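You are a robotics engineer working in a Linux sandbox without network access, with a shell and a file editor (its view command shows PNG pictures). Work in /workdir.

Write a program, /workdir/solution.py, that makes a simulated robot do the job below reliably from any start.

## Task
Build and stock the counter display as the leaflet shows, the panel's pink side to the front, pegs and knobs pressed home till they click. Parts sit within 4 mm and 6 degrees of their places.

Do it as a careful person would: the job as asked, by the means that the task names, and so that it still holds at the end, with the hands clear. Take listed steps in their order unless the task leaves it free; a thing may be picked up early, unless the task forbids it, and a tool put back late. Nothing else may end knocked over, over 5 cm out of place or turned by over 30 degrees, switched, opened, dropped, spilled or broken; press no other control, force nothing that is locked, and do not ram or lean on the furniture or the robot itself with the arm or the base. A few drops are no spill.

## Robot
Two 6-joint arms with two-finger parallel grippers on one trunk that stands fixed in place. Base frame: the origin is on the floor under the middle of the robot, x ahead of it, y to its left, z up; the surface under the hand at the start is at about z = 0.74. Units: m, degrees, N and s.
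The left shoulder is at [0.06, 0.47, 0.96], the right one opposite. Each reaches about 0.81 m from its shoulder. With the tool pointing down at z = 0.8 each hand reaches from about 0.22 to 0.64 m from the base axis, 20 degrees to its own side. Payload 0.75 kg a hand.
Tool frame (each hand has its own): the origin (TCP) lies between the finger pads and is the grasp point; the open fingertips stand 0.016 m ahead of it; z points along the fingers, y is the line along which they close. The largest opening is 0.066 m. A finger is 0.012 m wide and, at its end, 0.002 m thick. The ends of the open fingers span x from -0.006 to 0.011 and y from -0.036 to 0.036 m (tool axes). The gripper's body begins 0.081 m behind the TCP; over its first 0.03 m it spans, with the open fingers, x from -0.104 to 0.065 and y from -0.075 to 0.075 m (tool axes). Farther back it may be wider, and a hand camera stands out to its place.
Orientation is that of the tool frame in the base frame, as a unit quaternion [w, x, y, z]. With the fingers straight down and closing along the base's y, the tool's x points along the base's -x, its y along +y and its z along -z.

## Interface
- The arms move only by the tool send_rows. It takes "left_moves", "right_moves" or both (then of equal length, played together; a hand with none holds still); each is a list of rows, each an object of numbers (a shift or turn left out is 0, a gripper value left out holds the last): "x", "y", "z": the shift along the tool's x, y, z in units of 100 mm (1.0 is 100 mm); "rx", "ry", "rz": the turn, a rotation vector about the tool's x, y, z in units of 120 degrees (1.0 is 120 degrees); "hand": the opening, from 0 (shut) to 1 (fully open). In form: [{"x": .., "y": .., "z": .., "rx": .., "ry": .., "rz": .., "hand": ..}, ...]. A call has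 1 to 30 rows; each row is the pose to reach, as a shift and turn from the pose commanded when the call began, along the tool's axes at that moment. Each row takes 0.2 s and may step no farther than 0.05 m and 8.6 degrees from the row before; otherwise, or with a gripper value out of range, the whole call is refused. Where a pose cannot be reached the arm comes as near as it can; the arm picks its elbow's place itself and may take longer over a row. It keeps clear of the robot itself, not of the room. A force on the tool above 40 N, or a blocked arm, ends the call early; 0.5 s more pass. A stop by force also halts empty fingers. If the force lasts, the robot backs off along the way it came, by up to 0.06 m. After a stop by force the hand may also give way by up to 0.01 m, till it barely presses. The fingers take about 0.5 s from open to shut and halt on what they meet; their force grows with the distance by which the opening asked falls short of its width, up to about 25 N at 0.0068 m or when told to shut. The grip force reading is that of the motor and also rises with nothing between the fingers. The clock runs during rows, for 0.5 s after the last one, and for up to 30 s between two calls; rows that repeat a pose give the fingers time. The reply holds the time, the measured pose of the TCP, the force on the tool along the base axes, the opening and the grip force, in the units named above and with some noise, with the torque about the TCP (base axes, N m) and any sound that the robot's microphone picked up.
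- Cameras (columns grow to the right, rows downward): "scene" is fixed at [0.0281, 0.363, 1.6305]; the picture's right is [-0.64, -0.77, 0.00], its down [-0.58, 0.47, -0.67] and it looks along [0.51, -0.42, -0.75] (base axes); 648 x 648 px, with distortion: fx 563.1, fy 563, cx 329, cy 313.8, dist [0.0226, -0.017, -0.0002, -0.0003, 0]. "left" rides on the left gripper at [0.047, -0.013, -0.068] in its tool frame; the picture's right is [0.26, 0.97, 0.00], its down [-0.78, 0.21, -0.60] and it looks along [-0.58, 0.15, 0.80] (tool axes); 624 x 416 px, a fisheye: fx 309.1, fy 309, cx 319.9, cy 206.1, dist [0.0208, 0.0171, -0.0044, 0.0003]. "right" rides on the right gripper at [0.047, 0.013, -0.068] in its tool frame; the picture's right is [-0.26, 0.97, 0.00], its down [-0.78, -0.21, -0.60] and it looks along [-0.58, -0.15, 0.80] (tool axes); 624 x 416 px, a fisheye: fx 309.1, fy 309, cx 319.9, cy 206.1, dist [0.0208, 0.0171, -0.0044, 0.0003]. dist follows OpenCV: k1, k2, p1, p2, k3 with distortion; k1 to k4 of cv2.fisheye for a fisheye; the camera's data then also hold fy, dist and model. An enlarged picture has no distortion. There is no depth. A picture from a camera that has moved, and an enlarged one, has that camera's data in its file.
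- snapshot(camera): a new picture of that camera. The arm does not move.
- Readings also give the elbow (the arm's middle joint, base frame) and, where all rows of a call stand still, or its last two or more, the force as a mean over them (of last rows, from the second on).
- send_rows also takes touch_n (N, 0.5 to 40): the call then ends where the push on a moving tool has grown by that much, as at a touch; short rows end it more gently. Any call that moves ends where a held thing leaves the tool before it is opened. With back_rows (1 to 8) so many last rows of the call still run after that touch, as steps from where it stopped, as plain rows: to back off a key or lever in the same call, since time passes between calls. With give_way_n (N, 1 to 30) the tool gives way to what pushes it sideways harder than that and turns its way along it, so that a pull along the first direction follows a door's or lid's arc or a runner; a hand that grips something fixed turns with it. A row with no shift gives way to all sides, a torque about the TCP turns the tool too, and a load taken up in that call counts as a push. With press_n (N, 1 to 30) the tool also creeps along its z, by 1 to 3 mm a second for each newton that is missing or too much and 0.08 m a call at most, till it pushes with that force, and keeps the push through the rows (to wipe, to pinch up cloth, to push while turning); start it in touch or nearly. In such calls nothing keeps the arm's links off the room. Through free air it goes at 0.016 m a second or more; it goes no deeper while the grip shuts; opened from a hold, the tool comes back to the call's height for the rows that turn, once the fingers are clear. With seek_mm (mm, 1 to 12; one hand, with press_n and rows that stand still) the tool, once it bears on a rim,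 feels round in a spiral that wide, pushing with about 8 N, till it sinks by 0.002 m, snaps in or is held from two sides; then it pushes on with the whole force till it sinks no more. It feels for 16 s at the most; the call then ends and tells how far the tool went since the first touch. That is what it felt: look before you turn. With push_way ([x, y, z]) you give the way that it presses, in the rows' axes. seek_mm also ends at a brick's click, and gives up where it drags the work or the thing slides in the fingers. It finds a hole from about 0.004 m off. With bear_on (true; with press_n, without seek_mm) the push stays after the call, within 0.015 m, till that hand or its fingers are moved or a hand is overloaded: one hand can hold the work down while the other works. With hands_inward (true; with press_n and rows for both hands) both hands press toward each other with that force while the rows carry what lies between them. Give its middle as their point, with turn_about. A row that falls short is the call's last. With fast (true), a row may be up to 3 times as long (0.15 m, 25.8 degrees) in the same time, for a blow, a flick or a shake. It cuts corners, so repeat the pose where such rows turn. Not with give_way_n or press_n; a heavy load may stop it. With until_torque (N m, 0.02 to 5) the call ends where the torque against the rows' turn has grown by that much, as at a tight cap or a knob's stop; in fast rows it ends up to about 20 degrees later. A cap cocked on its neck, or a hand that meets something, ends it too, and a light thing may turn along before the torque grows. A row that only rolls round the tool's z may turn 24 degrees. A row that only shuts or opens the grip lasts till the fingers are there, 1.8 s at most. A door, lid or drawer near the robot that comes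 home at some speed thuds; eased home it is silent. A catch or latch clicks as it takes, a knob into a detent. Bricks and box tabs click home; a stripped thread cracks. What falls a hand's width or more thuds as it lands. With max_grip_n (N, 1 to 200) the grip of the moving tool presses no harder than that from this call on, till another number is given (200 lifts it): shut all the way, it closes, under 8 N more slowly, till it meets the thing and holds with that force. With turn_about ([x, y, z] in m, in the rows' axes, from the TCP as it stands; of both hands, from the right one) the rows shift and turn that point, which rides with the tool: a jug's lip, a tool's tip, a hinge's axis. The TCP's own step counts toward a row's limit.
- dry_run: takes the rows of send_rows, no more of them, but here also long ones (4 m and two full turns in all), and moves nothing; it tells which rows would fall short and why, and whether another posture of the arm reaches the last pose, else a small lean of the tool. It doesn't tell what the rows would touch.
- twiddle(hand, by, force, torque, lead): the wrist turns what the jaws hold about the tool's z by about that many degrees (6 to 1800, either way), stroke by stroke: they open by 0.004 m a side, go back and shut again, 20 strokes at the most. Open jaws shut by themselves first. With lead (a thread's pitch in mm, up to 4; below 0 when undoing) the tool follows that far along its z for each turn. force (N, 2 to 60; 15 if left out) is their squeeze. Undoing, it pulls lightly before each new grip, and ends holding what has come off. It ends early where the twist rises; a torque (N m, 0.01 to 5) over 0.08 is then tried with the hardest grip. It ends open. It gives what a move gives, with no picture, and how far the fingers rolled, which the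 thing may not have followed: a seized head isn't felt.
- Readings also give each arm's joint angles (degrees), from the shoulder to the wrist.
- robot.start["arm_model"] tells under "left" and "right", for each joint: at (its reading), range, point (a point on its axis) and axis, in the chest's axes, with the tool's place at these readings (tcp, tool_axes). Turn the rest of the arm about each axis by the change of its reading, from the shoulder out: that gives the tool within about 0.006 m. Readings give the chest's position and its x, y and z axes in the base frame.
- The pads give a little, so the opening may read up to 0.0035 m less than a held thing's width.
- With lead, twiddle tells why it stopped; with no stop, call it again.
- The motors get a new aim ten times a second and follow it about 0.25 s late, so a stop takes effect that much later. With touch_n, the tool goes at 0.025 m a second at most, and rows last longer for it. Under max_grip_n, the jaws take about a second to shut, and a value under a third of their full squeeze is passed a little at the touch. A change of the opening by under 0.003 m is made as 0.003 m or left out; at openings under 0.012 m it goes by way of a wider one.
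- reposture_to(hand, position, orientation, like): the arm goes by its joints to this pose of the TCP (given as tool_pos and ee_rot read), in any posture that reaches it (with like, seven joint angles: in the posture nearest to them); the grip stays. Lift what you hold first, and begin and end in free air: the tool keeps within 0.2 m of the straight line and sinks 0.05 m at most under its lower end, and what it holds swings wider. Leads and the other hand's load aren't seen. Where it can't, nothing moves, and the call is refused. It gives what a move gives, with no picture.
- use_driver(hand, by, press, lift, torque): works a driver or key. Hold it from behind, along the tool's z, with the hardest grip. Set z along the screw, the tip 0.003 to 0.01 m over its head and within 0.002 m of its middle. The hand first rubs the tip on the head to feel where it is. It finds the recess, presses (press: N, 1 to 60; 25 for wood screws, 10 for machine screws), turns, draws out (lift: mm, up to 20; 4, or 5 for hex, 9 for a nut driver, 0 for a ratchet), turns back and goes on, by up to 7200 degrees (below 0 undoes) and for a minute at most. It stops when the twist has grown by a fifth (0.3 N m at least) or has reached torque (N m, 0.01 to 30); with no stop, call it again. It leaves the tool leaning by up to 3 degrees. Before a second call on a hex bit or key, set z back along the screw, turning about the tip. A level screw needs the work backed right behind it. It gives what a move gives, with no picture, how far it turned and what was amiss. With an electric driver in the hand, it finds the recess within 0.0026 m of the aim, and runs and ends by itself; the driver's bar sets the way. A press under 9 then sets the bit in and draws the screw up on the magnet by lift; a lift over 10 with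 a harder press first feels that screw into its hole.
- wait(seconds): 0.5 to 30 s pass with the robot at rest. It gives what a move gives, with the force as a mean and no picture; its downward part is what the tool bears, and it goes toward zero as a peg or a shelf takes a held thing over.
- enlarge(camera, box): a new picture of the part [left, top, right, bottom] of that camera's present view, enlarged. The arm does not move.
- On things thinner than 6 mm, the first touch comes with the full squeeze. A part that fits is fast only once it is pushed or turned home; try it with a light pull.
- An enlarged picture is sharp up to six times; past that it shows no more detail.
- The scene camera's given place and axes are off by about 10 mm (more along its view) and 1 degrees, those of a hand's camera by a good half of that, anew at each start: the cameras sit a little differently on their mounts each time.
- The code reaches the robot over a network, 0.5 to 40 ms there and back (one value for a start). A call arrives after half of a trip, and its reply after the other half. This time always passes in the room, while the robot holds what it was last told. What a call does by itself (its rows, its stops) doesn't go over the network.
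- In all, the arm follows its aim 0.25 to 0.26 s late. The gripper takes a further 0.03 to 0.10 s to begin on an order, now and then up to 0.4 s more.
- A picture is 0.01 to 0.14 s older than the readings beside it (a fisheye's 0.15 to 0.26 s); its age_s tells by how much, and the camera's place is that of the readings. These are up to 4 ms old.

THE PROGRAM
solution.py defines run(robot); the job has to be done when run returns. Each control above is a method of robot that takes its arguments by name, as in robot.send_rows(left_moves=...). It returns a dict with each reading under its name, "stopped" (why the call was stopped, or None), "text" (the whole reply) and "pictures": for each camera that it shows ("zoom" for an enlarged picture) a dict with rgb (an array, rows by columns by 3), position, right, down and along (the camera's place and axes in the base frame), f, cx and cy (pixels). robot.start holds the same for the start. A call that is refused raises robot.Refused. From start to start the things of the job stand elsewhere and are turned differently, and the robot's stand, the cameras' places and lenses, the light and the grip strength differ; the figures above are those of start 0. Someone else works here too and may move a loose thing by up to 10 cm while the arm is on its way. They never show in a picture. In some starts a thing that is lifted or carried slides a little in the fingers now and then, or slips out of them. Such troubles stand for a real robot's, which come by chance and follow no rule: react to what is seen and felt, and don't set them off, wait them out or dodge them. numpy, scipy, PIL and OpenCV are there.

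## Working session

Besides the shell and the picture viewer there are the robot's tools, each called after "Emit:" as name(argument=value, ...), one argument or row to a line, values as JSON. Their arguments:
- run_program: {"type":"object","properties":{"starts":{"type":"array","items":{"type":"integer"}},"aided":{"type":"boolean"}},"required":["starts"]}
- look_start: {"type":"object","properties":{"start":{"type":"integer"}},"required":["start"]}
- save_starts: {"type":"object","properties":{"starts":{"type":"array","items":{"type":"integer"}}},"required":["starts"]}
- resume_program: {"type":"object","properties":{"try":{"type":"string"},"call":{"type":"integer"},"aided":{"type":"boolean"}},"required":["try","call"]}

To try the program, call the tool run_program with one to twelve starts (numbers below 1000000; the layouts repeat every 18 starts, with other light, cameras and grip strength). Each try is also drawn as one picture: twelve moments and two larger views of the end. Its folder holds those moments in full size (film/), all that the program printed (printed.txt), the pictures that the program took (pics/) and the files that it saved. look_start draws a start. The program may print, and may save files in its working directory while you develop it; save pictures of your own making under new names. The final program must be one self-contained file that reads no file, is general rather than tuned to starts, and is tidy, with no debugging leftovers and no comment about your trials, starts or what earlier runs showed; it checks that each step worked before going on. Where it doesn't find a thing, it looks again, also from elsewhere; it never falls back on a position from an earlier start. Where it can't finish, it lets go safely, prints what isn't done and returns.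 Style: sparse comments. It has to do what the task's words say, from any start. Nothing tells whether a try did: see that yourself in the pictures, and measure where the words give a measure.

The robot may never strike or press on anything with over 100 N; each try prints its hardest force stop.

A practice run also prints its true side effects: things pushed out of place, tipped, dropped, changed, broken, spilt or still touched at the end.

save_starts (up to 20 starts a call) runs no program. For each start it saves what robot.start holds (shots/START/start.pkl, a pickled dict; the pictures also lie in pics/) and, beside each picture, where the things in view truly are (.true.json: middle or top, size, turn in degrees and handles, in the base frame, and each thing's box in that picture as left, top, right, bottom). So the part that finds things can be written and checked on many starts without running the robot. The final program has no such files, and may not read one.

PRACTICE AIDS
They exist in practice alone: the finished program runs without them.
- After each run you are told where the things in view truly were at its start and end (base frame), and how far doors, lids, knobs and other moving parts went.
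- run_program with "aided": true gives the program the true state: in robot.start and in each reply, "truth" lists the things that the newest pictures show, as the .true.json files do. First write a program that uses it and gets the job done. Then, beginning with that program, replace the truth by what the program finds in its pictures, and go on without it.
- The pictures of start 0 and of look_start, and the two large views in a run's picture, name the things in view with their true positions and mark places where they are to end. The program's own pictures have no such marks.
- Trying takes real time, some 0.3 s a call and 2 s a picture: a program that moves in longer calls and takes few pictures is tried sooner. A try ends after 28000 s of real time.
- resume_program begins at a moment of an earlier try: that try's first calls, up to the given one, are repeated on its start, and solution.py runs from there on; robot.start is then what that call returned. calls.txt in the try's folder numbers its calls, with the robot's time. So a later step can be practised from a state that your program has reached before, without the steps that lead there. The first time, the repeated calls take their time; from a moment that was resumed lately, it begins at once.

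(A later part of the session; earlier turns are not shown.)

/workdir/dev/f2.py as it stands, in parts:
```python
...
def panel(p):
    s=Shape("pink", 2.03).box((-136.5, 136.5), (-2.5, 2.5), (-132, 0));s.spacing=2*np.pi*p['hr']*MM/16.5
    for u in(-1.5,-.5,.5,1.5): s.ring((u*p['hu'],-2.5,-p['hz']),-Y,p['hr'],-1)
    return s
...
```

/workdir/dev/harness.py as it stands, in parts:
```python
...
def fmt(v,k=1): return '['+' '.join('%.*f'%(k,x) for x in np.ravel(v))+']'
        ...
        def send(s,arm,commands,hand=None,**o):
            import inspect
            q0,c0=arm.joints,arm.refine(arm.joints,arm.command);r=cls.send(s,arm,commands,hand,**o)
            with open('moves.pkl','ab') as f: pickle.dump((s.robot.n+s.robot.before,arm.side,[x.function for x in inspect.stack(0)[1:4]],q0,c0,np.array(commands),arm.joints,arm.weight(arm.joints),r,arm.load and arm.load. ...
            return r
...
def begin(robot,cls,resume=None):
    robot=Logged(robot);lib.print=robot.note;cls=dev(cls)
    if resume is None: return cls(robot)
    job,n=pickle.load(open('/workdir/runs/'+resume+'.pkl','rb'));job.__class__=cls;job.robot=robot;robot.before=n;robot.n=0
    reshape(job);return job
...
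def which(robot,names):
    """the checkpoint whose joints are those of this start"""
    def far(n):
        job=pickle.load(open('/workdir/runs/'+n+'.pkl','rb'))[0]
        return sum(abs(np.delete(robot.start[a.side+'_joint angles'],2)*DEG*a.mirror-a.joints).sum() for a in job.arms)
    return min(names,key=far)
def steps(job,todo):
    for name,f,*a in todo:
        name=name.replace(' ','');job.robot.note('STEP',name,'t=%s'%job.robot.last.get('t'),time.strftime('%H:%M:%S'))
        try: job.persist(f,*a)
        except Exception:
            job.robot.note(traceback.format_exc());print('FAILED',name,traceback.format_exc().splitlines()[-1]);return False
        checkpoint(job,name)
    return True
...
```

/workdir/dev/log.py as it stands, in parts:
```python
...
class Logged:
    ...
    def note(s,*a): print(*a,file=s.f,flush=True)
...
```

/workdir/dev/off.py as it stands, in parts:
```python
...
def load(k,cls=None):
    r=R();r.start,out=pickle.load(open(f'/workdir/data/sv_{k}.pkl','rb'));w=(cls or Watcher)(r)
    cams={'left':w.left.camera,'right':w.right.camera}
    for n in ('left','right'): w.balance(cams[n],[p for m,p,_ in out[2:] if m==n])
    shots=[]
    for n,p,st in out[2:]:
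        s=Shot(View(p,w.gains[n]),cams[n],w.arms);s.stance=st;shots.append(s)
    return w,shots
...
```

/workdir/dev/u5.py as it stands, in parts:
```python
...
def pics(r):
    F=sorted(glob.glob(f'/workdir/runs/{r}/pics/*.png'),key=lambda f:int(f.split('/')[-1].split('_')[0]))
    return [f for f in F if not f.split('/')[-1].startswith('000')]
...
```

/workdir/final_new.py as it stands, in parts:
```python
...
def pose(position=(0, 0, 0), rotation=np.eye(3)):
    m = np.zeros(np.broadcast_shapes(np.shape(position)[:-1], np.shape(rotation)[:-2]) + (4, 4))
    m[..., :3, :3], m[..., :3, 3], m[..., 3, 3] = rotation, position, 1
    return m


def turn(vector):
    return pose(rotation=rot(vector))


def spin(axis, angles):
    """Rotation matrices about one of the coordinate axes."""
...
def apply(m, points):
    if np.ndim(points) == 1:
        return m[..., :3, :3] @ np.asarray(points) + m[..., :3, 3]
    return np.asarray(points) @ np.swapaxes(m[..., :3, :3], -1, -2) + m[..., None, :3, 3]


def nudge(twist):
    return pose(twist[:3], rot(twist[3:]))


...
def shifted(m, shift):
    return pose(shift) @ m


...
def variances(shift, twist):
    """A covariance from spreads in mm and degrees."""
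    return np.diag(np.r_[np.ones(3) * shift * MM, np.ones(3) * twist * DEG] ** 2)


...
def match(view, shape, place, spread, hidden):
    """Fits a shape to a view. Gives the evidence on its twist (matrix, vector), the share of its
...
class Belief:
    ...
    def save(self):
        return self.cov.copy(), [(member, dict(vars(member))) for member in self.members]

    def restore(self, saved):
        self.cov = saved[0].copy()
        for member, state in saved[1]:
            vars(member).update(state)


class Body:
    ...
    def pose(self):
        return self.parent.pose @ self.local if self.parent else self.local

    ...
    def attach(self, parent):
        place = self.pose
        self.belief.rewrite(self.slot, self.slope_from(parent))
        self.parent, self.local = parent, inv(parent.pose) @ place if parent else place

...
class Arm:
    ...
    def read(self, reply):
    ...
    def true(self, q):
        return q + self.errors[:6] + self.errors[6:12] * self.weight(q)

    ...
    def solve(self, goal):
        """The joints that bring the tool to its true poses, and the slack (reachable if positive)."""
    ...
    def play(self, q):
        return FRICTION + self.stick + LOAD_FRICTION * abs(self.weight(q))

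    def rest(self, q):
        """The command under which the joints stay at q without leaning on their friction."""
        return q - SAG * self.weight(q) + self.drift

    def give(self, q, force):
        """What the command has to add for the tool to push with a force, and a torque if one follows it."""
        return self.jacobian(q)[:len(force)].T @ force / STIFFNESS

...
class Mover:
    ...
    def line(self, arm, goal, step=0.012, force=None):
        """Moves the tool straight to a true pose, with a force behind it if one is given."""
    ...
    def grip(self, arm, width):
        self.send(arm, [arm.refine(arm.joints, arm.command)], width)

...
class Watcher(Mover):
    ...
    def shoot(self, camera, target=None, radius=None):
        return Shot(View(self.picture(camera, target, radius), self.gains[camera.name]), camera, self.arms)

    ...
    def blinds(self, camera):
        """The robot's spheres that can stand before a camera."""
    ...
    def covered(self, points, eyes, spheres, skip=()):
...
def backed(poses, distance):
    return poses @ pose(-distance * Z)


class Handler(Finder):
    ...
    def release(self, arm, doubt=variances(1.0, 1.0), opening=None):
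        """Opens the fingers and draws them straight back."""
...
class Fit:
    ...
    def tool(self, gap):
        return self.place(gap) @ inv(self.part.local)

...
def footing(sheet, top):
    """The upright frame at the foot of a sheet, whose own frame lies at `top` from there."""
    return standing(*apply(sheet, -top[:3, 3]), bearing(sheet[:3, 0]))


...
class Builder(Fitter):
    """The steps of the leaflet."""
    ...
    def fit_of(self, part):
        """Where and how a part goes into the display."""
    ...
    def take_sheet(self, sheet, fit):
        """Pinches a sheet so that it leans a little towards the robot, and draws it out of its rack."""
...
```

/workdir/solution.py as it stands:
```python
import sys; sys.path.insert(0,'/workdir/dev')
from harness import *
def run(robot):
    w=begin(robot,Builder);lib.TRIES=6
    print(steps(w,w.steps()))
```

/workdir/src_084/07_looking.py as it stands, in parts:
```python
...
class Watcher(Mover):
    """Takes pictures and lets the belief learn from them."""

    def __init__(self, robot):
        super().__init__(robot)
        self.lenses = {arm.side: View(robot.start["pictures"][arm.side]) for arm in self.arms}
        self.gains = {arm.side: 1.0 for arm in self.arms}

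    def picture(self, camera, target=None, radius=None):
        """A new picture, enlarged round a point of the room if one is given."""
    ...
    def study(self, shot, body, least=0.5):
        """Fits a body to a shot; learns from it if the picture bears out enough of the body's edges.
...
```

View /workdir/runs/084_start124/film.png

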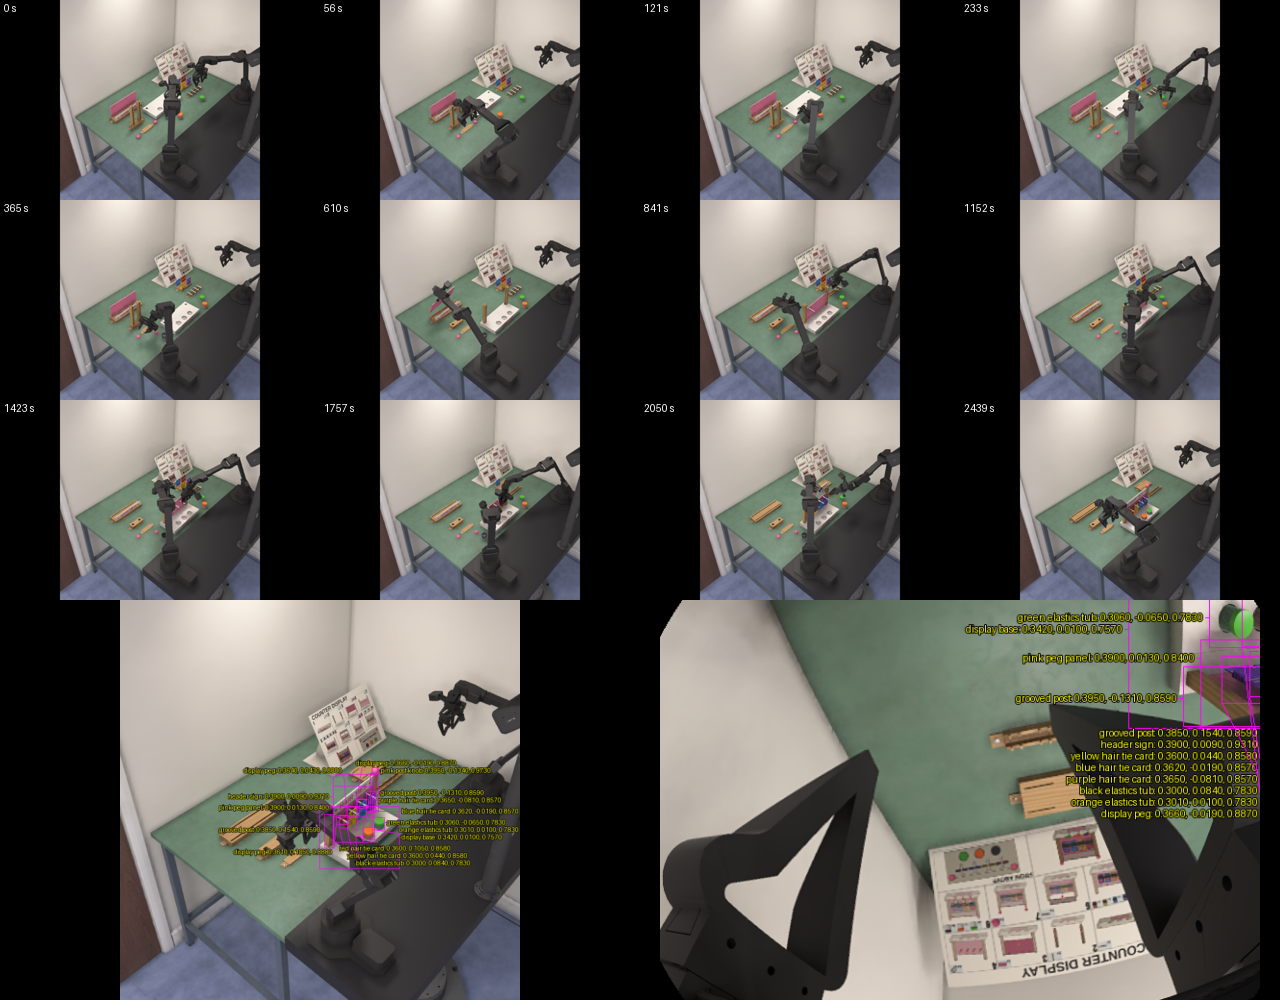

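```bash
cd /workdir; grep -h "> last\|not seen" runs/084_start124/log.txt; sed -n '/STEP leftknob/,/STEP rightknob/p' runs/084_start124/log.txt | grep -i "snap\|> left\|> press" | cut -c1-200 | head -5; grep -h "^the \|> pull\|GRASP header\|CHECKPOINT leftpost" runs/084_start125/log.txt | sed '/GRASP header/,$d' | cut -c1-100; grep -h "GRASP panel" -A40 runs/084_start125/log.txt | sed -n 1,46p | cut -c1-220
```

```text
  > last [np.float32(0.99), np.float32(1.0), np.float32(1.0), np.float32(0.85), np.float32(1.0), np.float64(0.9), np.float64(0.91), np.float64(0.91), np.float64(0.93), np.float32(0.93), np.float32(0.86), np.float32(0.83), np.float32(0.92), np.float32(0.91), np.float32(1.0), np.float32(0.97), np.float32(1.0)]
#1160 snapshot {'camera': 'right'} 
#1161 snapshot {'camera': 'left'} 
  > press 2.0 2.0 [0.5 -0.4 -1.8] None [2 -2 10] None [-1.6 -1.1 0.1]
  > press 4.5 4.5 [2.3 -0.7 -2.2] None [3 -4 17] None [-1.3 1.0 -4.5]
  > press 7.0 7.0 [1.6 -0.4 -1.7] None [12 -12 9] None [-3.9 5.7 -9.8]
CHECKPOINT leftpost 212
  > pull 1.9 0.0 [-1.5 -0.7 0.5] 0.0102 [7 -2 -6]
  > pull 2.6 0.0 [0.4 -1.3 3.3] 0.0103 [18 -5 -6]
  > pull 2.2 0.0 [-0.5 -0.8 2.6] 0.0103 [11 -3 -7]
  > pull 3.4 0.0 [-1.3 -0.9 2.8] 0.01 [-9 1 -10]
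  > pull 4.3 0.0 [-0.3 -1.8 4.2] 0.0103 [12 -4 0]
  > pull 4.5 0.1 [-4.1 -1.3 0.4] 0.0097 [15 -4 1]
  > pull 7.1 0.0 [-0.9 -2.6 2.2] 0.0102 [0 0 -9]
  > pull 7.2 0.0 [-1.1 -3.4 3.4] 0.0103 [14 -4 -11]
  > pull 7.6 0.0 [-1.3 -3.4 3.7] 0.0103 [4 -3 -10]
  > pull 8.3 0.0 [-1.5 -3.3 5.8] 0.01 [0 -1 -12]
  > pull 8.3 1.4 [-4.0 -3.1 6.5] 0.0097 [13 -7 -12]
  > pull 8.8 0.4 [-3.1 -2.6 8.6] 0.0097 [12 -3 -11]
  > pull 8.8 3.7 [-3.4 3.3 33.0] 0.0 [-26 6 -3]
the panel is not where it was
  > pull 1.9 0.0 [-1.2 -0.1 0.4] 0.0109 [28 -8 -6]
  > pull 2.6 0.0 [-0.8 0.0 0.5] 0.0109 [36 -9 -7]
  > pull 3.5 0.0 [-0.6 -0.1 1.0] 0.0109 [28 -7 -7]
  > pull 4.2 0.0 [-0.1 -1.3 2.4] 0.0109 [13 -4 2]
  > pull 4.4 0.0 [-0.9 0.1 1.2] 0.0108 [37 -10 -7]
  > pull 5.8 0.0 [-0.6 -0.4 3.7] 0.0108 [-10 2 -11]
  > pull 5.6 0.0 [-2.2 -1.5 4.4] 0.0105 [16 -3 3]
  > pull 6.2 0.0 [-0.4 -0.5 5.7] 0.0108 [-8 0 -11]
  > pull 6.5 1.4 [-2.2 -1.1 7.9] 0.0103 [-0 -3 -10]
  > pull 6.4 3.2 [-7.4 -1.0 9.4] 0.0095 [7 -4 -9]
  > pull 6.5 4.6 [-9.9 -0.6 9.2] 0.009 [23 -8 -10]
  > pull 7.4 3.6 [-3.7 4.1 26.8] 0.0 [20 -5 2]
the panel is not where it was
  > pull 1.9 0.0 [-0.5 -0.1 0.2] 0.0108 [23 -6 -6]
  > pull 2.7 0.0 [-0.3 -0.8 1.5] 0.0108 [13 -3 -6]
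  > pull 3.0 0.0 [-1.6 -0.8 1.5] 0.0106 [-5 1 -9]
  > pull 3.9 0.0 [-1.1 -1.9 3.9] 0.0106 [21 -6 -7]
  > pull 3.7 0.0 [-1.1 -2.0 4.2] 0.0106 [37 -10 -7]
  > pull 4.5 0.2 [-2.9 -2.9 7.0] 0.0103 [-7 0 -10]
  > pull 4.1 2.4 [-7.5 -3.1 7.3] 0.0095 [-0 -2 -9]
  > pull 4.8 2.8 [-8.8 -2.5 8.1] 0.0092 [2 -2 -10]
  > pull 5.3 3.5 [-9.5 -2.7 8.7] 0.009 [2 -4 -10]
  > pull 5.9 2.5 [-1.1 3.2 30.1] 0.0 [-25 5 -3]
the panel is not where it was
  > pull 1.9 0.0 [-0.6 -0.2 4.2] 0.0106 [19 -6 -6]
  > pull 0.9 0.2 [-1.3 -0.2 4.4] 0.0103 [36 -10 -5]
  > pull 1.7 0.3 [-3.1 -0.4 5.3] 0.01 [-13 2 -8]
  > pull 2.2 1.1 [-3.2 -0.8 5.8] 0.0099 [33 -9 -6]
  > pull 2.8 1.5 [-5.0 -1.0 6.0] 0.0097 [14 -6 -8]
  > pull 3.7 1.7 [-5.4 -0.7 4.9] 0.0095 [2 -1 -0]
  > pull 5.0 1.7 [-4.1 -0.7 5.1] 0.0097 [30 -8 -8]
  > pull 5.8 0.7 [-1.3 -0.3 5.7] 0.0102 [14 -3 2]
  > pull 6.5 0.0 [-1.2 -0.4 7.7] 0.0102 [9 -1 -9]
  > pull 6.5 3.0 [-5.4 -1.6 9.2] 0.0095 [-5 3 2]
  > pull 6.6 4.4 [-8.5 -1.2 9.3] 0.0089 [10 -5 -9]
  > pull 7.3 3.4 [-7.4 0.1 9.9] 0.009 [14 -4 -9]
  > pull 8.1 2.4 [0.8 3.7 33.2] 0.0 [-24 6 -1]
the panel is not where it was
  > pull 1.9 0.0 [-1.7 -2.0 2.8] 0.0103 [-14 3 -8]
  > pull 1.5 0.0 [-2.3 -2.2 3.9] 0.0103 [-10 2 -8]
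  > pull 1.9 0.0 [-2.4 -2.7 4.2] 0.0102 [-8 1 -8]
  > pull 2.7 0.2 [-3.6 -2.8 5.5] 0.0099 [-12 2 -9]
  > pull 3.0 1.2 [-4.9 -3.4 6.4] 0.0096 [22 -8 -7]
  > pull 3.5 2.0 [-7.7 -2.9 6.2] 0.0092 [5 -3 -10]
  > pull 4.4 2.0 [-6.1 -2.9 7.4] 0.0093 [10 -3 1]
  > pull 4.8 2.8 [-9.4 -1.9 7.3] 0.0087 [-4 -2 -10]
  > pull 5.7 1.8 [-5.1 -0.2 10.5] 0.0092 [4 -3 -8]
  > pull 5.2 5.3 [-12.8 0.1 10.6] 0.0079 [17 -5 -8]
  > pull 5.8 4.3 [-8.7 1.4 21.8] 0.0085 [-13 2 -8]
  > pull 4.0 7.8 [-6.0 6.8 30.3] 0.0 [-19 5 -0]
the panel is not where it was
  > pull 1.9 0.0 [-1.2 -0.2 0.2] 0.0103 [21 -6 -6]
  > pull 2.7 0.0 [-2.1 -0.3 0.3] 0.0103 [11 -3 -8]
  > pull 3.5 0.0 [-0.9 -0.8 1.4] 0.0103 [30 -8 -7]
  > pull 4.0 0.0 [-1.1 -0.7 1.0] 0.0103 [15 -2 2]
  > pull 5.0 0.0 [-0.5 -0.7 5.5] 0.0103 [10 -2 -7]
  > pull 3.9 1.2 [-3.2 -1.2 6.2] 0.0099 [35 -11 -8]
  > pull 4.5 1.9 [-5.9 -0.5 5.3] 0.0095 [10 -5 -9]
  > pull 5.8 0.9 [-2.4 -0.2 7.3] 0.0099 [33 -8 -8]
  > pull 5.8 2.6 [-4.4 0.4 4.7] 0.0095 [19 -2 2]
  > pull 7.8 1.6 [0.9 1.9 25.1] 0.0 [-26 7 -2]
the panel is not where it was
GRASP panel left [-2.5 2.8 -8.8] z [0.51 0.50 -0.70] x [-0.81 0.00 -0.59] -9.84
#213 send_rows {'right_moves': 29} [0.271, -0.4556, 1.0685] F[-0.7, -1.2, -3.0] w0.066 g0.0
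#214 reposture_to {'hand': 'left'} [0.3387, 0.1544, 0.8455] F[1.5, -1.9, -1.7] w0.0381 g0.1
#215 send_rows {'left_moves': 30} [0.5594, 0.1235, 0.9357] F[-14.9, 11.9, -0.5] w0.0381 g0.1
#216 send_rows {'left_moves': 11} [0.7134, 0.2319, 0.9146] F[-6.2, 0.5, -2.9] w0.0381 g0.0
#217 send_rows {'left_moves': 1} [0.7122, 0.2315, 0.9127] F[-15.43, 2.95, -2.02] w0.0501 g0.1
#218 snapshot {'camera': 'left'} 
   see 0218_044_l panel 0.99 252 [1.1 0.0 -0.6][-0.1 -0.3 -0.1]
#219 send_rows {'left_moves': 6} [0.726, 0.2203, 0.8949] F[-30.0, 7.9, -0.1] w0.0501 g0.1
#220 snapshot {'camera': 'left'} 
   see 0220_045_l panel 0.98 252 [0.2 0.0 -0.2][-0.0 -0.0 0.0]
#221 send_rows {'left_moves': 7} [0.7378, 0.2093, 0.8813] F[-18.7, 5.1, 3.6] w0.0501 g0.1
  > at panel [0.5 0.3 -0.6][0.0 0.1 0.0] [15 63 32 30 45 -78]
#222 send_rows {'left_moves': 1} [0.7373, 0.2089, 0.8823] F[-2.9, 1.5, 1.2] w0.0105 g32.7
#223 send_rows {'left_moves': 1} [0.7359, 0.2082, 0.8828] F[7.4, -1.7, -6.5] w0.0102 g32.8
  > pull 1.9 0.0 [-1.5 -0.7 0.5] 0.0102 [7 -2 -6]
#224 send_rows {'left_moves': 1} [0.7376, 0.2077, 0.8855] F[18.3, -4.8, -6.1] w0.0103 g33.1
  > pull 2.6 0.0 [0.4 -1.3 3.3] 0.0103 [18 -5 -6]
#225 send_rows {'left_moves': 1} [0.7368, 0.2082, 0.8849] F[11.4, -3.2, -6.9] w0.0103 g33.3
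  > pull 2.2 0.0 [-0.5 -0.8 2.6] 0.0103 [11 -3 -7]
#226 send_rows {'left_moves': 1} [0.736, 0.2081, 0.8851] F[-8.8, 1.1, -9.9] w0.01 g32.9
  > pull 3.4 0.0 [-1.3 -0.9 2.8] 0.01 [-9 1 -10]
#227 send_rows {'left_moves': 1} [0.7369, 0.2073, 0.8864] F[11.7, -4.1, 0.2] w0.0103 g32.7 stops so far: 1, the hardest at 40 N stopped in row 1 (left hand): the force on the tool passed its limit at 40 N (the readings a
  > pull 4.3 0.0 [-0.3 -1.8 4.2] 0.0103 [12 -4 0]
#228 send_rows {'left_moves': 1} [0.7333, 0.2077, 0.8828] F[15.0, -4.1, 1.1] w0.0097 g33.0 stops so far: 2, the hardest at 40 N stopped in row 1 (left hand): the force on the tool passed its limit at 40 N (the readings a
  > pull 4.5 0.1 [-4.1 -1.3 0.4] 0.0097 [15 -4 1]
#229 send_rows {'left_moves': 1} [0.7363, 0.2063, 0.8844] F[0.4, 0.0, -8.9] w0.0102 g33.1 stops so far: 2, the hardest at 40 N
  > pull 7.1 0.0 [-0.9 -2.6 2.2] 0.0102 [0 0 -9]
#230 send_rows {'left_moves': 1} [0.7361, 0.2056, 0.8856] F[14.0, -4.4, -10.6] w0.0103 g33.1 stops so far: 2, the hardest at 40 N
  > pull 7.2 0.0 [-1.1 -3.4 3.4] 0.0103 [14 -4 -11]
#231 send_rows {'left_moves': 1} [0.7359, 0.2056, 0.8859] F[4.3, -3.4, -10.5] w0.0103 g32.5 stops so far: 2, the hardest at 40 N
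  > pull 7.6 0.0 [-1.3 -3.4 3.7] 0.0103 [4 -3 -10]
#232 send_rows {'left_moves': 1} [0.7357, 0.2057, 0.888] F[0.0, -1.2, -11.8] w0.01 g32.5 stops so far: 2, the hardest at 40 N
  > pull 8.3 0.0 [-1.5 -3.3 5.8] 0.01 [0 -1 -12]
#233 send_rows {'left_moves': 1} [0.7334, 0.206, 0.8889] F[12.7, -7.0, -11.8] w0.0097 g33.2 stops so far: 2, the hardest at 40 N
  > pull 8.3 1.4 [-4.0 -3.1 6.5] 0.0097 [13 -7 -12]
#234 send_rows {'left_moves': 1} [0.7343, 0.2065, 0.8909] F[11.7, -3.4, -11.3] w0.0097 g33.2 stops so far: 2, the hardest at 40 N
  > pull 8.8 0.4 [-3.1 -2.6 8.6] 0.0097 [12 -3 -11]
#235 send_rows {'left_moves': 1} [0.7339, 0.2128, 0.9153] F[-25.5, 5.8, -3.0] w0.0 g24.6 stops so far: 2, the hardest at 40 N stopped in row 1 (left hand): the held thing left the tool; the commanded pose is now the meas
  > pull 8.8 3.7 [-3.4 3.3 33.0] 0.0 [-26 6 -3]
the panel is not where it was
--
GRASP panel left [-113.5 5.1 -11.8] z [0.52 0.59 -0.62] x [0.77 0.00 0.64] -13.21
#249 send_rows {'left_moves': 11} [0.7324, 0.3464, 0.9042] F[-10.9, 0.8, -1.9] w0.0495 g0.1 stops so far: 2, the hardest at 40 N
#250 snapshot {'camera': 'left'} 
   see 0250_046_l panel 0.91 164 [0.1 -0.2 -0.3][0.0 -0.1 0.0]
```

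```bash
cd /workdir; sed -n 60,200p dev/harness.py; grep -n "def study" -A32 src/07_looking.py; grep -n "def review" -A16 src/*.py; cat src/04_belief.py | sed -n 40,95p; ls dev/x_*
```

```text
        ball=b.shape.roughness>.0007
        b.shape=(BALL if ball else knob_shape()) if kind=='knob' else fresh[kind]() if kind in fresh else (card_shape if kind=='card' else tub_shape)(b.name.split()[0]);b.beads=b.shape.beads()
    for b in job.things+job.fixtures: b.kind=b.name.split()[-1]
    job.base_brought=job.base_brought or job.base_placed(1.3)
    for b in job.things:
        if not hasattr(b,'origin'): b.origin,b.lost=b.pose,False
    for a in job.arms:
        a.palm=palm_beads(a.sign)
        for k,v in (('stick',np.zeros(6)),('way_out',None),('opening',.04),('held_width',a.width)):
            if not hasattr(a,k): setattr(a,k,v)
    for b in job.fixtures: b.shape.shiny=False
    for b,n in zip(job.fixtures,('sheet rack','post rack','card rack','peg rack','knob rack')):
        if b.name=='rack': b.name=n
        if b.name=='peg rack': b.shape=rack_shape(84,13,12)
    if job.panel.parent is None and job.panel.position[0]>.7 and abs(job.panel.pose[0,2]+.03)>.03:
        h=job.header.pose;job.panel.put(standing(*apply(h,(0,.053,0))[:2],h[2,3]-.05,bearing(h[:3,0]))@turn(2*DEG*X)@pose(.132*Z),level(1,.3,.5,.5),job.header);job.panel.attach(None)
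    if hasattr(job,'prepare'): job.prepare()
def begin(robot,cls,resume=None):
    robot=Logged(robot);lib.print=robot.note;cls=dev(cls)
    if resume is None: return cls(robot)
    job,n=pickle.load(open('/workdir/runs/'+resume+'.pkl','rb'));job.__class__=cls;job.robot=robot;robot.before=n;robot.n=0
    reshape(job);return job
def where(job,bodies=None):
    print(' '.join('%s%s'%(b.name[:5],np.round(b.position,3).tolist()) for b in bodies or job.things).replace(', ',','))
def gather(job,arm,target,dirs,radii,bodies,out,near=.11,far=.2):
    for d in dirs:
        d=unit(d)
        try: job.travel(arm,job.vantage(arm,[target],lambda ways:8*ways@d,near,far,skip=bodies),hand=OPENING)
        except Trouble as e: print(e);continue
        for r in radii:
            p=job.picture(arm.camera,None if r is None else target,r)
            out.append((p,job.gains[arm.side],[inv(arm.camera.pose)@b.pose for b in bodies],arm.camera.pose))
    return out

def which(robot,names):
    """the checkpoint whose joints are those of this start"""
    def far(n):
        job=pickle.load(open('/workdir/runs/'+n+'.pkl','rb'))[0]
        return sum(abs(np.delete(robot.start[a.side+'_joint angles'],2)*DEG*a.mirror-a.joints).sum() for a in job.arms)
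    return min(names,key=far)
def steps(job,todo):
    for name,f,*a in todo:
        name=name.replace(' ','');job.robot.note('STEP',name,'t=%s'%job.robot.last.get('t'),time.strftime('%H:%M:%S'))
        try: job.persist(f,*a)
        except Exception:
            job.robot.note(traceback.format_exc());print('FAILED',name,traceback.format_exc().splitlines()[-1]);return False
        checkpoint(job,name)
    return True
def remaining(job,after):
    todo=job.steps();return todo[[t[0].replace(' ','') for t in todo].index(after.split('/')[-1])+1:]
def peeking(w):
    def tr(name):
        p=w.robot.snapshot(camera='scene');return str([[v for k,v in t.items() if k in('centre','yaw','tilt','foot_top_z')] for t in p.get('truth',[]) if name in t['name']])
    w.__class__.peek=lambda s,name:tr(name)
90:    def study(self, shot, body, least=0.5):
91-        """Fits a body to a shot; learns from it if the picture bears out enough of the body's edges.
92-        Returns that share and the number of those edge points, or None if the body is out of sight."""
93-        camera = shot.camera.pose
94-        rows, spheres = body.slope_from(shot.camera), self.blinds(shot.camera)
95-        distance = max(0.05, body.shape.distance(apply(inv(body.pose), camera[None, :3, 3]))[0])
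96-        view = shot.view.reduced(body.shape.roughness * shot.view.focal[0] / distance)
97-        blur = 0.5 * distance / view.focal[0] / MM
98-        floor = FLOOR + variances(blur, blur * MM / body.shape.radius() / DEG)
99-        floor[:3, :3] += np.outer(*[shot.vague @ body.pose[:3, :3]] * 2)
100-        found = match(view, body.shape, inv(camera) @ body.pose, rows @ self.belief.cov @ rows.T + floor,
101-                      lambda points: self.covered(apply(camera, points), camera[:3, 3], spheres, [body]))
102-        if found is None:
103-            return None
104-        if found[2] >= least:
105-            self.belief.learn(rows, found[0], found[1], floor)
106-        return found[2], found[3]
107-
108-    def spot(self, shot, body, doubts, about=None, least=0.55, enough=0.55):
109-        """Studies a body with more doubt each time that it doesn't fit well enough, and keeps the best fit."""
110-        before = self.belief.save()
111-        best, state = None, before
112-        for doubt in doubts:
113-            body.loosen(doubt, about)
114-            found = self.study(shot, body, least)
115-            if found and (not best or found[0] > best[0] + 0.08 * (best[0] >= least)):
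116-                best, state = found, self.belief.save() if found[0] >= least else before
117-            self.belief.restore(before)
118-            if not best or best[0] >= enough:
119-                break
120-        self.belief.restore(state)
121-        return best
122-
src/08_finding.py:59:    def review(self, body, shots, least=0.5):
src/08_finding.py-60-        """Fits a body to earlier shots. Returns how many edge points bear it out, and what share they are."""
src/08_finding.py-61-        now, good, total = Shot(None, None, self.arms).stance, 0.0, 1e-6
src/08_finding.py-62-        for shot in shots:
src/08_finding.py-63-            self.recall(shot.stance)
src/08_finding.py-64-            found = self.study(shot, body, least)
src/08_finding.py-65-            if found:
src/08_finding.py-66-                good, total = good + found[1] * (found[0] >= least), total + found[1] / max(found[0], 0.05)
src/08_finding.py-67-        self.recall(now)
src/08_finding.py-68-        return good, good / total
src/08_finding.py-69-
src/08_finding.py-70-    def identify(self, bodies, guesses, cov, shots, least=0.5, within=np.inf):
src/08_finding.py-71-        """Keeps the guess at the bodies' poses that the shots bear out best, if any is good enough. Gives its score."""
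src/08_finding.py-72-        before = self.belief.save()
src/08_finding.py-73-        best = (0.0, before)
src/08_finding.py-74-        for guess in guesses:
src/08_finding.py-75-            for body, place in zip(bodies, guess):


class Body:
    """An uncertain pose, given in the room or in another body."""

    def __init__(self, belief, name, shape=None):
        self.belief, self.name, self.kind, self.shape = belief, name, name.split()[-1], shape
        self.slot = belief.enrol(self, 6)
        self.parent, self.local, self.known = None, np.eye(4), False
        self.origin, self.lost = None, True  # where it was first found, and whether it has to be looked for
        self.beads = shape.beads() if shape else None

    @property
    def pose(self):
        return self.parent.pose @ self.local if self.parent else self.local

    @property
    def position(self):
        return self.pose[:3, 3]

    def rides_on(self, other):
        return self.parent is other or isinstance(self.parent, Body) and self.parent.rides_on(other)

    def correct(self, step):
        if step.any():
            self.local = self.local @ nudge(step)

    def slope(self):
        """How this body's twist in the room follows the belief's corrections."""
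        rows = self.parent.slope() if self.parent else np.zeros((6, len(self.belief.cov)))
        rows[:, self.slot] += adjoint(self.pose)
        return rows

    def slope_from(self, other):
        return adjoint(inv(self.pose)) @ (self.slope() - (other.slope() if other else 0))

    def put(self, place, cov, parent=None, about=None):
        """Starts afresh at a pose in the room; cov is given in the frame `about`."""
        self.parent, self.known = parent, True
        self.local = inv(parent.pose) @ place if parent else place
        self.belief.reset(self.slot, 0)
        self.loosen(cov, about)

    def loosen(self, cov, about=None):
        carry = np.eye(6) if about is None else adjoint(inv(self.pose) @ about)
        self.belief.cov[self.slot, self.slot] += carry @ cov @ carry.T

    def attach(self, parent):
        place = self.pose
        self.belief.rewrite(self.slot, self.slope_from(parent))
        self.parent, self.local = parent, inv(parent.pose) @ place if parent else place

    def doubt(self, other, point=(0, 0, 0)):
        """The covariance of a point of this body against another body, in the room's axes."""
        rows = self.pose[:3, :3] @ (adjoint(inv(pose(point))) @ self.slope_from(other))[:3]
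        return rows @ self.belief.cov @ rows.T
dev/x_draw.py
```

```bash
cd /workdir/dev; cat > x_probe.py <<'EOF'
import sys,os,re; sys.path.insert(0,'/workdir/dev')
from harness import *
NAMES=['084_start125/leftpost','077_start115/leftpost','084_start123/leftpost','084_start117/leftpost']
def run(robot):
    class B(Builder):
        probing=False
        def probe(s,arm,tag):
            part=arm.load or s.part
            s.got=None;shot=s.shoot(arm.camera);cam=arm.camera.pose
            t=[t for t in s.robot.last.get('truth',[]) if part.name in t['name'] or part.name=='header' and 'sign' in t['name']]
            sph=s.blinds(arm.camera);f=None
            for cov in (variances(2,2.5),variances(.7,.7)):
                f=match(shot.view,part.shape,s.rel,cov,lambda p:s.covered(apply(cam,p),cam[:3,3],sph,[part]))
                if f and f[2]>.5: s.rel=s.rel@nudge(f[4])
            g=inv(arm.camera.local@s.rel)
            s.robot.note('  >',tag,'tip',fmt(apply(g,TIP)/MM),'sw %.1f tilt %.1f'%(np.arcsin(g[1,2])/DEG,np.arctan2(g[0,2],-g[2,2])/DEG),'%.2f'%(f[2] if f else 0),[(fmt(np.array(x['centre'])/MM),x.get('yaw'),x.get('tilt'),x.get('foot_top_z')) for x in t])
        def clasp(s,arm,body,*a,**k):
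            s.part=body;s.rel=inv(arm.camera.pose)@body.pose;s.probe(arm,'open')
            Builder.clasp(s,arm,body,*a,**k);s.probe(arm,'shut')
        def draw_out(s,*a):
            s.probing=True
            try: Builder.draw_out(s,*a)
            finally: s.probing=False
        def check_hold(s,arm):
            if s.probing: s.probe(arm,'    ')
            Builder.check_hold(s,arm)
    w=begin(robot,B,which(robot,NAMES));lib.TRIES=2
    def take(): w.take_sheet(w.panel,w.fit_of(w.panel))
    print(steps(w,[('p',take)]))
EOF
cp x_probe.py ../solution.py; grep -h "CHECKPOINT leftpost" ../runs/077_start115/log.txt ../runs/084_start1{17,23,25}/log.txt; cat log.py | head -40
```

```text
CHECKPOINT leftpost 286
CHECKPOINT leftpost 354
CHECKPOINT leftpost 223
CHECKPOINT leftpost 212
import time,pickle
class Logged:
    """dev wrapper: writes every reply's unusual lines to log.txt"""
    def __init__(s,robot,name='log.txt'):
        s.r=robot;s.start=robot.start;s.Refused=robot.Refused;s.f=open(name,'w');s.n=0;s.before=0;s.last=robot.start
    def note(s,*a): print(*a,file=s.f,flush=True)
    def __getattr__(s,k):
        fn=getattr(s.r,k)
        def call(**kw):
            try: r=fn(**kw)
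            except s.Refused as e:
                s.note('   REFUSED',k,e);raise
            s.n+=1
            if 'left_tool_pos' in r: s.last=r
            usual=('t:','left_','right_','chest ','left joints allow','right joints allow')
            odd=[l for l in r.get('text','').splitlines() if l.strip() and not l.startswith(usual)] if k not in('snapshot','enlarge') else []
            d={a:(len(b) if a.endswith('moves') else b) for a,b in kw.items() if a not in('position','orientation','like')}
            side=[x for x in('left','right') if x+'_moves' in kw or kw.get('hand')==x]
            rd=' '.join(f"{r[x+'_tool_pos']} F{r.get(x+'_mean force',r[x+'_wrist_force'])} w{r[x+'_grip_width']} g{r[x+'_grasp_force']}" for x in side if x+'_tool_pos' in r)
            s.note(f'#{s.n+s.before}',k,d,rd,*odd)
            return r
        return call
```

Emit:
resume_program(
  try="084_start125",
  call=212,
  aided=true,
)

```text
start 125: the program ran to its end; ended at 544 s after 50 calls; force stops 3, the hardest at 40 N; side effects: show panel is still touched; picture: runs/085_start125/film.png
truly, at the start (base frame, m): display base middle [0.581, -0.085, 0.757], turned -90.0 degrees; grooved post middle [0.555, 0.28, 0.854], turned -180.0 degrees; grooved post middle [0.555, 0.21, 0.854], turned -180.0 degrees; pink peg panel middle [0.746, 0.2, 0.81], turned -90.0 degrees; header sign middle [0.695, 0.2, 0.769], turned -90.0 degrees; red hair tie card middle [0.625, -0.442, 0.784], turned -90.0 degrees; yellow hair tie card middle [0.565, -0.358, 0.784], turned -90.0 degrees; blue hair tie card middle [0.625, -0.358, 0.784], turned -90.0 degrees; purple hair tie card middle [0.565, -0.442, 0.784], turned -90.0 degrees; black elastics tub middle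 [0.723, -0.232, 0.761], turned -128.0 degrees; orange elastics tub middle [0.36, -0.066, 0.761], turned -84.0 degrees; green elastics tub middle [0.376, 0.312, 0.761], turned 134.0 degrees; pink post knob middle [0.46, 0.248, 0.76], turned -90.0 degrees; pink post knob middle [0.444, 0.078, 0.752], turned 52.0 degrees; display peg middle [0.466, -0.331, 0.761], turned -90.0 degrees; display peg middle [0.466, -0.377, 0.761], turned -90.0 degrees
truly, at the end (base frame, m): display base middle [0.341, 0.012, 0.757], turned -87.0 degrees; grooved post middle [0.383, 0.156, 0.858], turned -87.0 degrees; grooved post middle [0.395, -0.128, 0.858], turned 93.0 degrees; pink peg panel middle [0.753, 0.207, 0.868], turned -81.0 degrees; header sign middle [0.695, 0.2, 0.769], turned -90.0 degrees; red hair tie card middle [0.625, -0.442, 0.784], turned -90.0 degrees; yellow hair tie card middle [0.565, -0.358, 0.784], turned -90.0 degrees; blue hair tie card middle [0.625, -0.358, 0.784], turned -90.0 degrees; purple hair tie card middle [0.565, -0.442, 0.784], turned -90.0 degrees; black elastics tub middle [0.723, -0.232, 0.761], turned -128.0 degrees; orange elastics tub middle [0.281, -0.283, 0.761], turned 83.0 degrees; green elastics tub middle [0.376, 0.312, 0.761], turned 134.0 degrees; pink post knob middle [0.46, 0.248, 0.76], turned -90.0 degrees; pink post knob middle [0.301, 0.256, 0.752], turned -151.0 degrees; display peg middle [0.466, -0.331, 0.761], turned -90.0 degrees; display peg middle [0.466, -0.377, 0.761], turned -90.0 degrees
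True
```

```bash
cd /workdir; grep -h "  > \|^the " runs/085_start125/log.txt | cut -c1-170; python3 - <<'EOF'
import json,glob
f=sorted(glob.glob('/workdir/shots/*/pics/*scene*.true.json'))[0]
d=json.load(open(f));d=d if isinstance(d,list) else d.get('things',d)
print([t for t in d if 'panel' in t['name']])
EOF
```

```text
  > at panel [0.1 0.4 0.0][0.1 -0.2 -0.2] [15 63 31 31 45 -78]
  > open tip [-2.2 3.1 -7.8] sw 30.0 tilt 36.5 0.97 [('[746.0 200.0 810.0]', -90.0, 92, [0.744, 0.876])]
  > shut tip [-2.0 2.9 -7.8] sw 29.9 tilt 36.0 0.93 [('[747.0 200.0 810.0]', -90.0, 92, [0.744, 0.876])]
  > pull 1.9 0.0 [-1.2 0.3 -0.1] 0.0105 [-10 2 -8]
  >      tip [-1.9 2.9 -7.7] sw 29.0 tilt 35.9 0.94 [('[746.0 200.0 810.0]', -90.0, 93, [0.744, 0.876])]
  > pull 2.5 0.0 [1.7 -1.7 11.6] 0.0106 [27 -6 -3]
  >      tip [-2.1 2.8 -6.5] sw 30.1 tilt 38.1 0.92 [('[748.0 199.0 821.0]', -90.0, 92, [0.753, 0.889])]
  > pull -1.5 3.5 [-10.5 1.4 3.8] 0.0084 [20 -8 -6]
  >      tip [-2.7 2.2 -6.4] sw 24.6 tilt 33.5 0.93 [('[742.0 199.0 813.0]', -90.0, 97, [0.745, 0.882])]
  > pull 2.4 3.5 [-8.6 2.9 7.7] 0.0085 [-15 2 -6]
  >      tip [-2.6 2.0 -6.2] sw 22.4 tilt 34.5 0.88 [('[743.0 200.0 817.0]', -90.0, 96, [0.747, 0.887])]
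  > pull 1.3 4.3 [-9.8 1.2 10.9] 0.0084 [35 -9 -5]
  >      tip [-2.7 2.5 -6.2] sw 24.0 tilt 34.1 0.87 [('[742.0 199.0 820.0]', -90.0, 97, [0.752, 0.888])]
  > pull 1.0 6.4 [-16.5 2.3 8.8] 0.0073 [7 -2 -8]
  >      tip [-2.7 1.6 -5.9] sw 18.0 tilt 34.9 0.89 [('[739.0 200.0 818.0]', -90.0, 100, [0.749, 0.887])]
  > pull 2.6 6.4 [-16.2 2.4 12.8] 0.0073 [-33 8 -2]
  >      tip [-2.6 1.7 -6.1] sw 18.3 tilt 34.7 0.85 [('[739.0 200.0 823.0]', -90.0, 100, [0.753, 0.892])]
  > pull 1.7 8.3 [-18.7 2.0 12.1] 0.007 [14 -5 -4]
  >      tip [-2.4 1.6 -6.4] sw 16.2 tilt 35.0 0.84 [('[738.0 200.0 822.0]', -90.0, 101, [0.753, 0.892])]
  > pull 2.6 8.3 [-19.3 2.8 11.8] 0.0069 [35 -10 -3]
  >      tip [-2.3 1.5 -6.5] sw 15.4 tilt 34.6 0.81 [('[738.0 200.0 822.0]', -90.0, 101, [0.752, 0.892])]
  > pull 3.5 8.3 [-19.1 2.9 12.0] 0.0069 [-13 1 -8]
  >      tip [-2.3 1.6 -6.6] sw 15.8 tilt 34.3 0.80 [('[738.0 200.0 823.0]', -90.0, 101, [0.752, 0.893])]
  > pull 4.3 8.5 [-18.9 2.8 12.8] 0.007 [37 -10 -3]
  >      tip [-2.4 1.6 -6.5] sw 16.3 tilt 34.7 0.81 [('[738.0 200.0 823.0]', -90.0, 101, [0.753, 0.893])]
  > pull 5.0 9.0 [-19.7 3.5 12.6] 0.0069 [5 -3 -9]
  >      tip [-2.4 1.5 -6.5] sw 15.8 tilt 34.5 0.81 [('[737.0 200.0 823.0]', -90.0, 101, [0.753, 0.893])]
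  > pull 5.8 8.0 [-19.5 3.5 14.7] 0.007 [-36 8 -3]
  >      tip [-2.4 1.7 -6.4] sw 16.3 tilt 34.4 0.84 [('[738.0 201.0 825.0]', -90.0, 101, [0.755, 0.895])]
  > pull 6.0 10.3 [-21.5 2.5 12.9] 0.0067 [-3 -1 -11]
  >      tip [-2.3 1.1 -6.1] sw 14.0 tilt 36.2 0.72 [('[737.0 200.0 823.0]', -90.0, 102, [0.754, 0.892])]
  > pull 7.2 9.3 [-18.8 2.9 16.5] 0.007 [-0 1 -10]
  >      tip [-2.6 1.4 -5.9] sw 16.0 tilt 35.3 0.83 [('[738.0 200.0 826.0]', -89.0, 101, [0.756, 0.897])]
  > pull 8.9 11.0 [-20.4 4.0 18.4] 0.0066 [-2 -0 -1]
  >      tip [-2.6 1.2 -5.9] sw 14.5 tilt 35.1 0.82 [('[738.0 201.0 829.0]', -89.0, 102, [0.757, 0.9])]
  > pull 10.9 11.0 [-19.9 4.1 40.9] 0.0043 [8 -2 -7]
  >      tip [-2.6 1.2 -5.9] sw 14.5 tilt 35.1 0.19 [('[755.0 205.0 856.0]', -81.0, 117, [0.789, 0.922])]
  > pull 3.3 11.0 [-22.8 6.5 43.6] 0.0043 [-5 1 -10]
  >      tip [-2.6 1.2 -5.9] sw 14.5 tilt 35.1 0.15 [('[751.0 208.0 858.0]', -81.0, 116, [0.794, 0.922])]
  > pull 5.7 11.0 [-21.5 5.7 53.7] 0.0043 [25 -6 -3]
  >      tip [-2.6 1.2 -5.9] sw 14.5 tilt 35.1 0.15 [('[753.0 207.0 868.0]', -81.0, 116, [0.804, 0.933])]
  > taken panel aside [378.2 191.5 -0.3 399.9 193.8 -0.3] gaps [-152.0 -137.0] sd [8.36 8.08 8.29] tilt [26.3 -2.0 5.3]
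[{'name': 'pink peg panel', 'centre': [0.746, 0.2, 0.81], 'size': [0.273, 0.132, 0.005], 'yaw': -90.0, 'tilt': 92, 'foot_top_z': [0.744, 0.876], 'box': [77, 287, 225, 399]}]
```

```bash
cd /workdir/dev; sed -n 1,12p ../src/02_parts.py; grep -n "def panel_shape" -A12 ../src/02_parts.py; cat > x_probe.py <<'EOF'
import sys,os,re; sys.path.insert(0,'/workdir/dev')
from harness import *
NAMES=['084_start125/leftpost','077_start115/leftpost','084_start123/leftpost','084_start117/leftpost']
exec(open('/workdir/dev/var.py').read())
class Done(Exception): pass
def run(robot):
    class B(Builder):
        def probe(s,arm,tag):
            p=s.robot.snapshot(camera=arm.side)
            t=[t for t in p.get('truth',[]) if 'panel' in t['name']]
            s.pics.append((tag,p['pictures'][arm.side],s.blinds(arm.camera),arm.camera.pose,' '.join('%s %s %s %s'%(fmt(np.array(x['centre'])/MM-[746,200,810],0),x.get('yaw'),x.get('tilt'),fmt(np.array(x.get('foot_top_z'))/MM-[744,876],0)) for x in t)))
        def flush(s,arm):
            part=s.panel
            for tag,p,sph,cam,t in s.pics:
                s.picture=lambda *a:p
                view=s.shoot(arm.camera).view;del s.picture
                for cov in (variances(2,2.5),variances(.7,.7)):
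                    f=match(view,part.shape,s.rel,cov,lambda p:s.covered(apply(cam,p),cam[:3,3],sph,[part]))
                    if f and f[2]>.5: s.rel=s.rel@nudge(f[4])
                g=inv(arm.camera.local@s.rel)
                s.robot.note('  >',tag,'| tip',fmt(apply(g,TIP)/MM),'sw %.1f t %.1f'%(np.arcsin(g[1,2])/DEG,np.arctan2(g[0,2],-g[2,2])/DEG),'%.1f |'%(f[2] if f else 0),t)
            s.pics=[]
        def clasp(s,arm,body,*a,**k):
            s.pics=[];s.rel=inv(arm.camera.pose)@body.pose
            Builder.clasp(s,arm,body,*a,**k);s.probe(arm,'shut %.1f'%(arm.width/MM))
        def draw_out(s,arm,foot,most):
            start=arm.tool.pose;p0=s.panel.pose
            try: ok=pull(s,arm,foot,most,s.v)
            finally: s.flush(arm)
            s.robot.note('RESULT',s.v,ok)
            if arm.width>.003:
                s.line(arm,shifted(start,-.001*Z),.004);s.release(arm)
            else:
                arm.load=None;s.panel.attach(None);s.grip(arm,.05);s.line(arm,backed(start,.045)) or s.line(arm,backed(start,.045))
            raise Done
    w=begin(robot,B,which(robot,NAMES))
    home=w.panel.pose;top=pose(.132*Z)
    for v in VARIANTS:
        w.v=v;setup(w,v)
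        try: w.take_sheet(w.panel,w.fit_of(w.panel))
        except Done: pass
        except Trouble as e: w.robot.note('RESULT',v,'trouble',e)
        arm=w.left;best=None;shot=w.shoot(arm.camera);sv=w.belief.save();foot=footing(home,top)
        for l in (-6,-3,0,3,6):
            w.panel.put(foot@turn(l*DEG*X)@top,variances((2,2,2),(1.5,.3,.5)),about=foot);f=w.study(shot,w.panel,.4)
            if f and (not best or f[0]>best[0]): best=f[0],w.belief.save()
            w.belief.restore(sv)
        w.belief.restore(best[1])
EOF
cat > var.py <<'EOF'
VARIANTS=[{}]*6
def setup(w,v): pass
def pull(self,arm,foot,most,v):
    start=arm.tool.pose
    swings = pose(TIP) @ pose(rotation=spin(0, np.arange(-30, 30, 0.1) * DEG)) @ pose(-TIP)
    along = -v.get('along',0.9) * (start[:3, 2] @ foot[:3, 0]) * foot[:3, 0]
    height=0
    for n in range(16):
        rise = (apply(arm.tool.pose, TIP) - apply(start, TIP))[2]
        if rise>0.011: return n
        height = min(height + 0.002, rise + 0.028)
        q = arm.solve(shifted(start @ swings, rise * Z + min(rise + 0.002, SLOT_DEPTH) * along))[0]
        q = q[abs(q[:, 2] - arm.joints[2]).argmin()]
        way = np.sign(q - arm.joints) * (abs(q - arm.joints) > HARDLY)
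        q[2], way[1:3] = arm.joints[2], (-1, -0.55)
        pull = 1.0 + 450 * (height - rise)
        ok=self.send(arm, [arm.rest(q) + way * arm.play(q) + arm.give(q, pull * Z)])
        self.probe(arm,'%4.1f %s %.1f %s%s'%(pull,fmt((apply(arm.tool.pose, TIP) - apply(start, TIP)) / MM), arm.width/MM, fmt(arm.wrench[:3], 0),'' if ok else ' STOP'))
        if arm.width<.003: return 'slip'
    return 'stuck'
EOF
cp x_probe.py ../solution.py; grep -n "def shoot" -A14 ../src/07_looking.py
```

```text
# ---------------------------------------------------------------- the parts (mm)

BASE_HEIGHT, SOCKET_U, SOCKET_V = 34.0, 142.0, 48.0
WELLS, WELL_V, WELL_DEPTH = (-75.0, 0.0, 75.0), -40.0, 12.0
POST_HEIGHT, TENON_X, TENON_LENGTH = 185.0, 4.0, 26.0
PANEL_HEIGHT, HEADER_HEIGHT = 132.0, 50.0
HOLES, HOLE_DROP = (-93.0, -31.0, 31.0, 93.0), 18.0
CARD_HOLE, CARD_OUT, CARD_SAG = 13.0, 25.0, 2.5
STUB, PEG_LENGTH, TUB_HEIGHT = 7.5, 53.0, 42.0
KNOB_FLAT, DOWEL = 11.5, 10.0

38:def panel_shape():
39-    """x runs along the panel, y to its rear; the origin is the middle of its top edge."""
40-    shape = Shape("pink", 1.5).box((-136.5, 136.5), (-2.5, 2.5), (-PANEL_HEIGHT, 0))
41-    for u in HOLES:
42-        shape.hole((u, -2.5, -HOLE_DROP), -Y, 4.2).hole((u, 2.5, -HOLE_DROP), Y, 4.2)
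43-    return shape
44-
45-
46-def header_shape():
47-    return Shape("white", 2.0).box((-136.5, 136.5), (-2.5, 2.5), (-HEADER_HEIGHT, 0))
48-
49-
50-def peg_shape():
50:    def shoot(self, camera, target=None, radius=None):
51-        return Shot(View(self.picture(camera, target, radius), self.gains[camera.name]), camera, self.arms)
52-
53-    def balance(self, camera, pictures):
54-        """Sets a camera's colour gains so that the table has its usual colour."""
55-        colours = []
56-        for picture in pictures:
57-            view = View(picture)
58-            pixels = view.project(apply(inv(camera_pose(picture)), grid(MAP_X[20:130:2], MAP_Y[40:250:2], [TABLE])))
59-            column, row = pixels[view.shows(pixels)].astype(int).T
60-            seen = view.rgb[row, column]
61-            colours.append(seen[(seen[:, 1] > 1.04 * seen[:, 0]) & (seen[:, 1] > 0.27) & (seen[:, 1] < 0.93)])
62-        colours = np.concatenate(colours)
63-        if len(colours) > 50:
64-            tint = TABLE_COLOUR / np.median(colours / colours[:, 1:2], 0)
```

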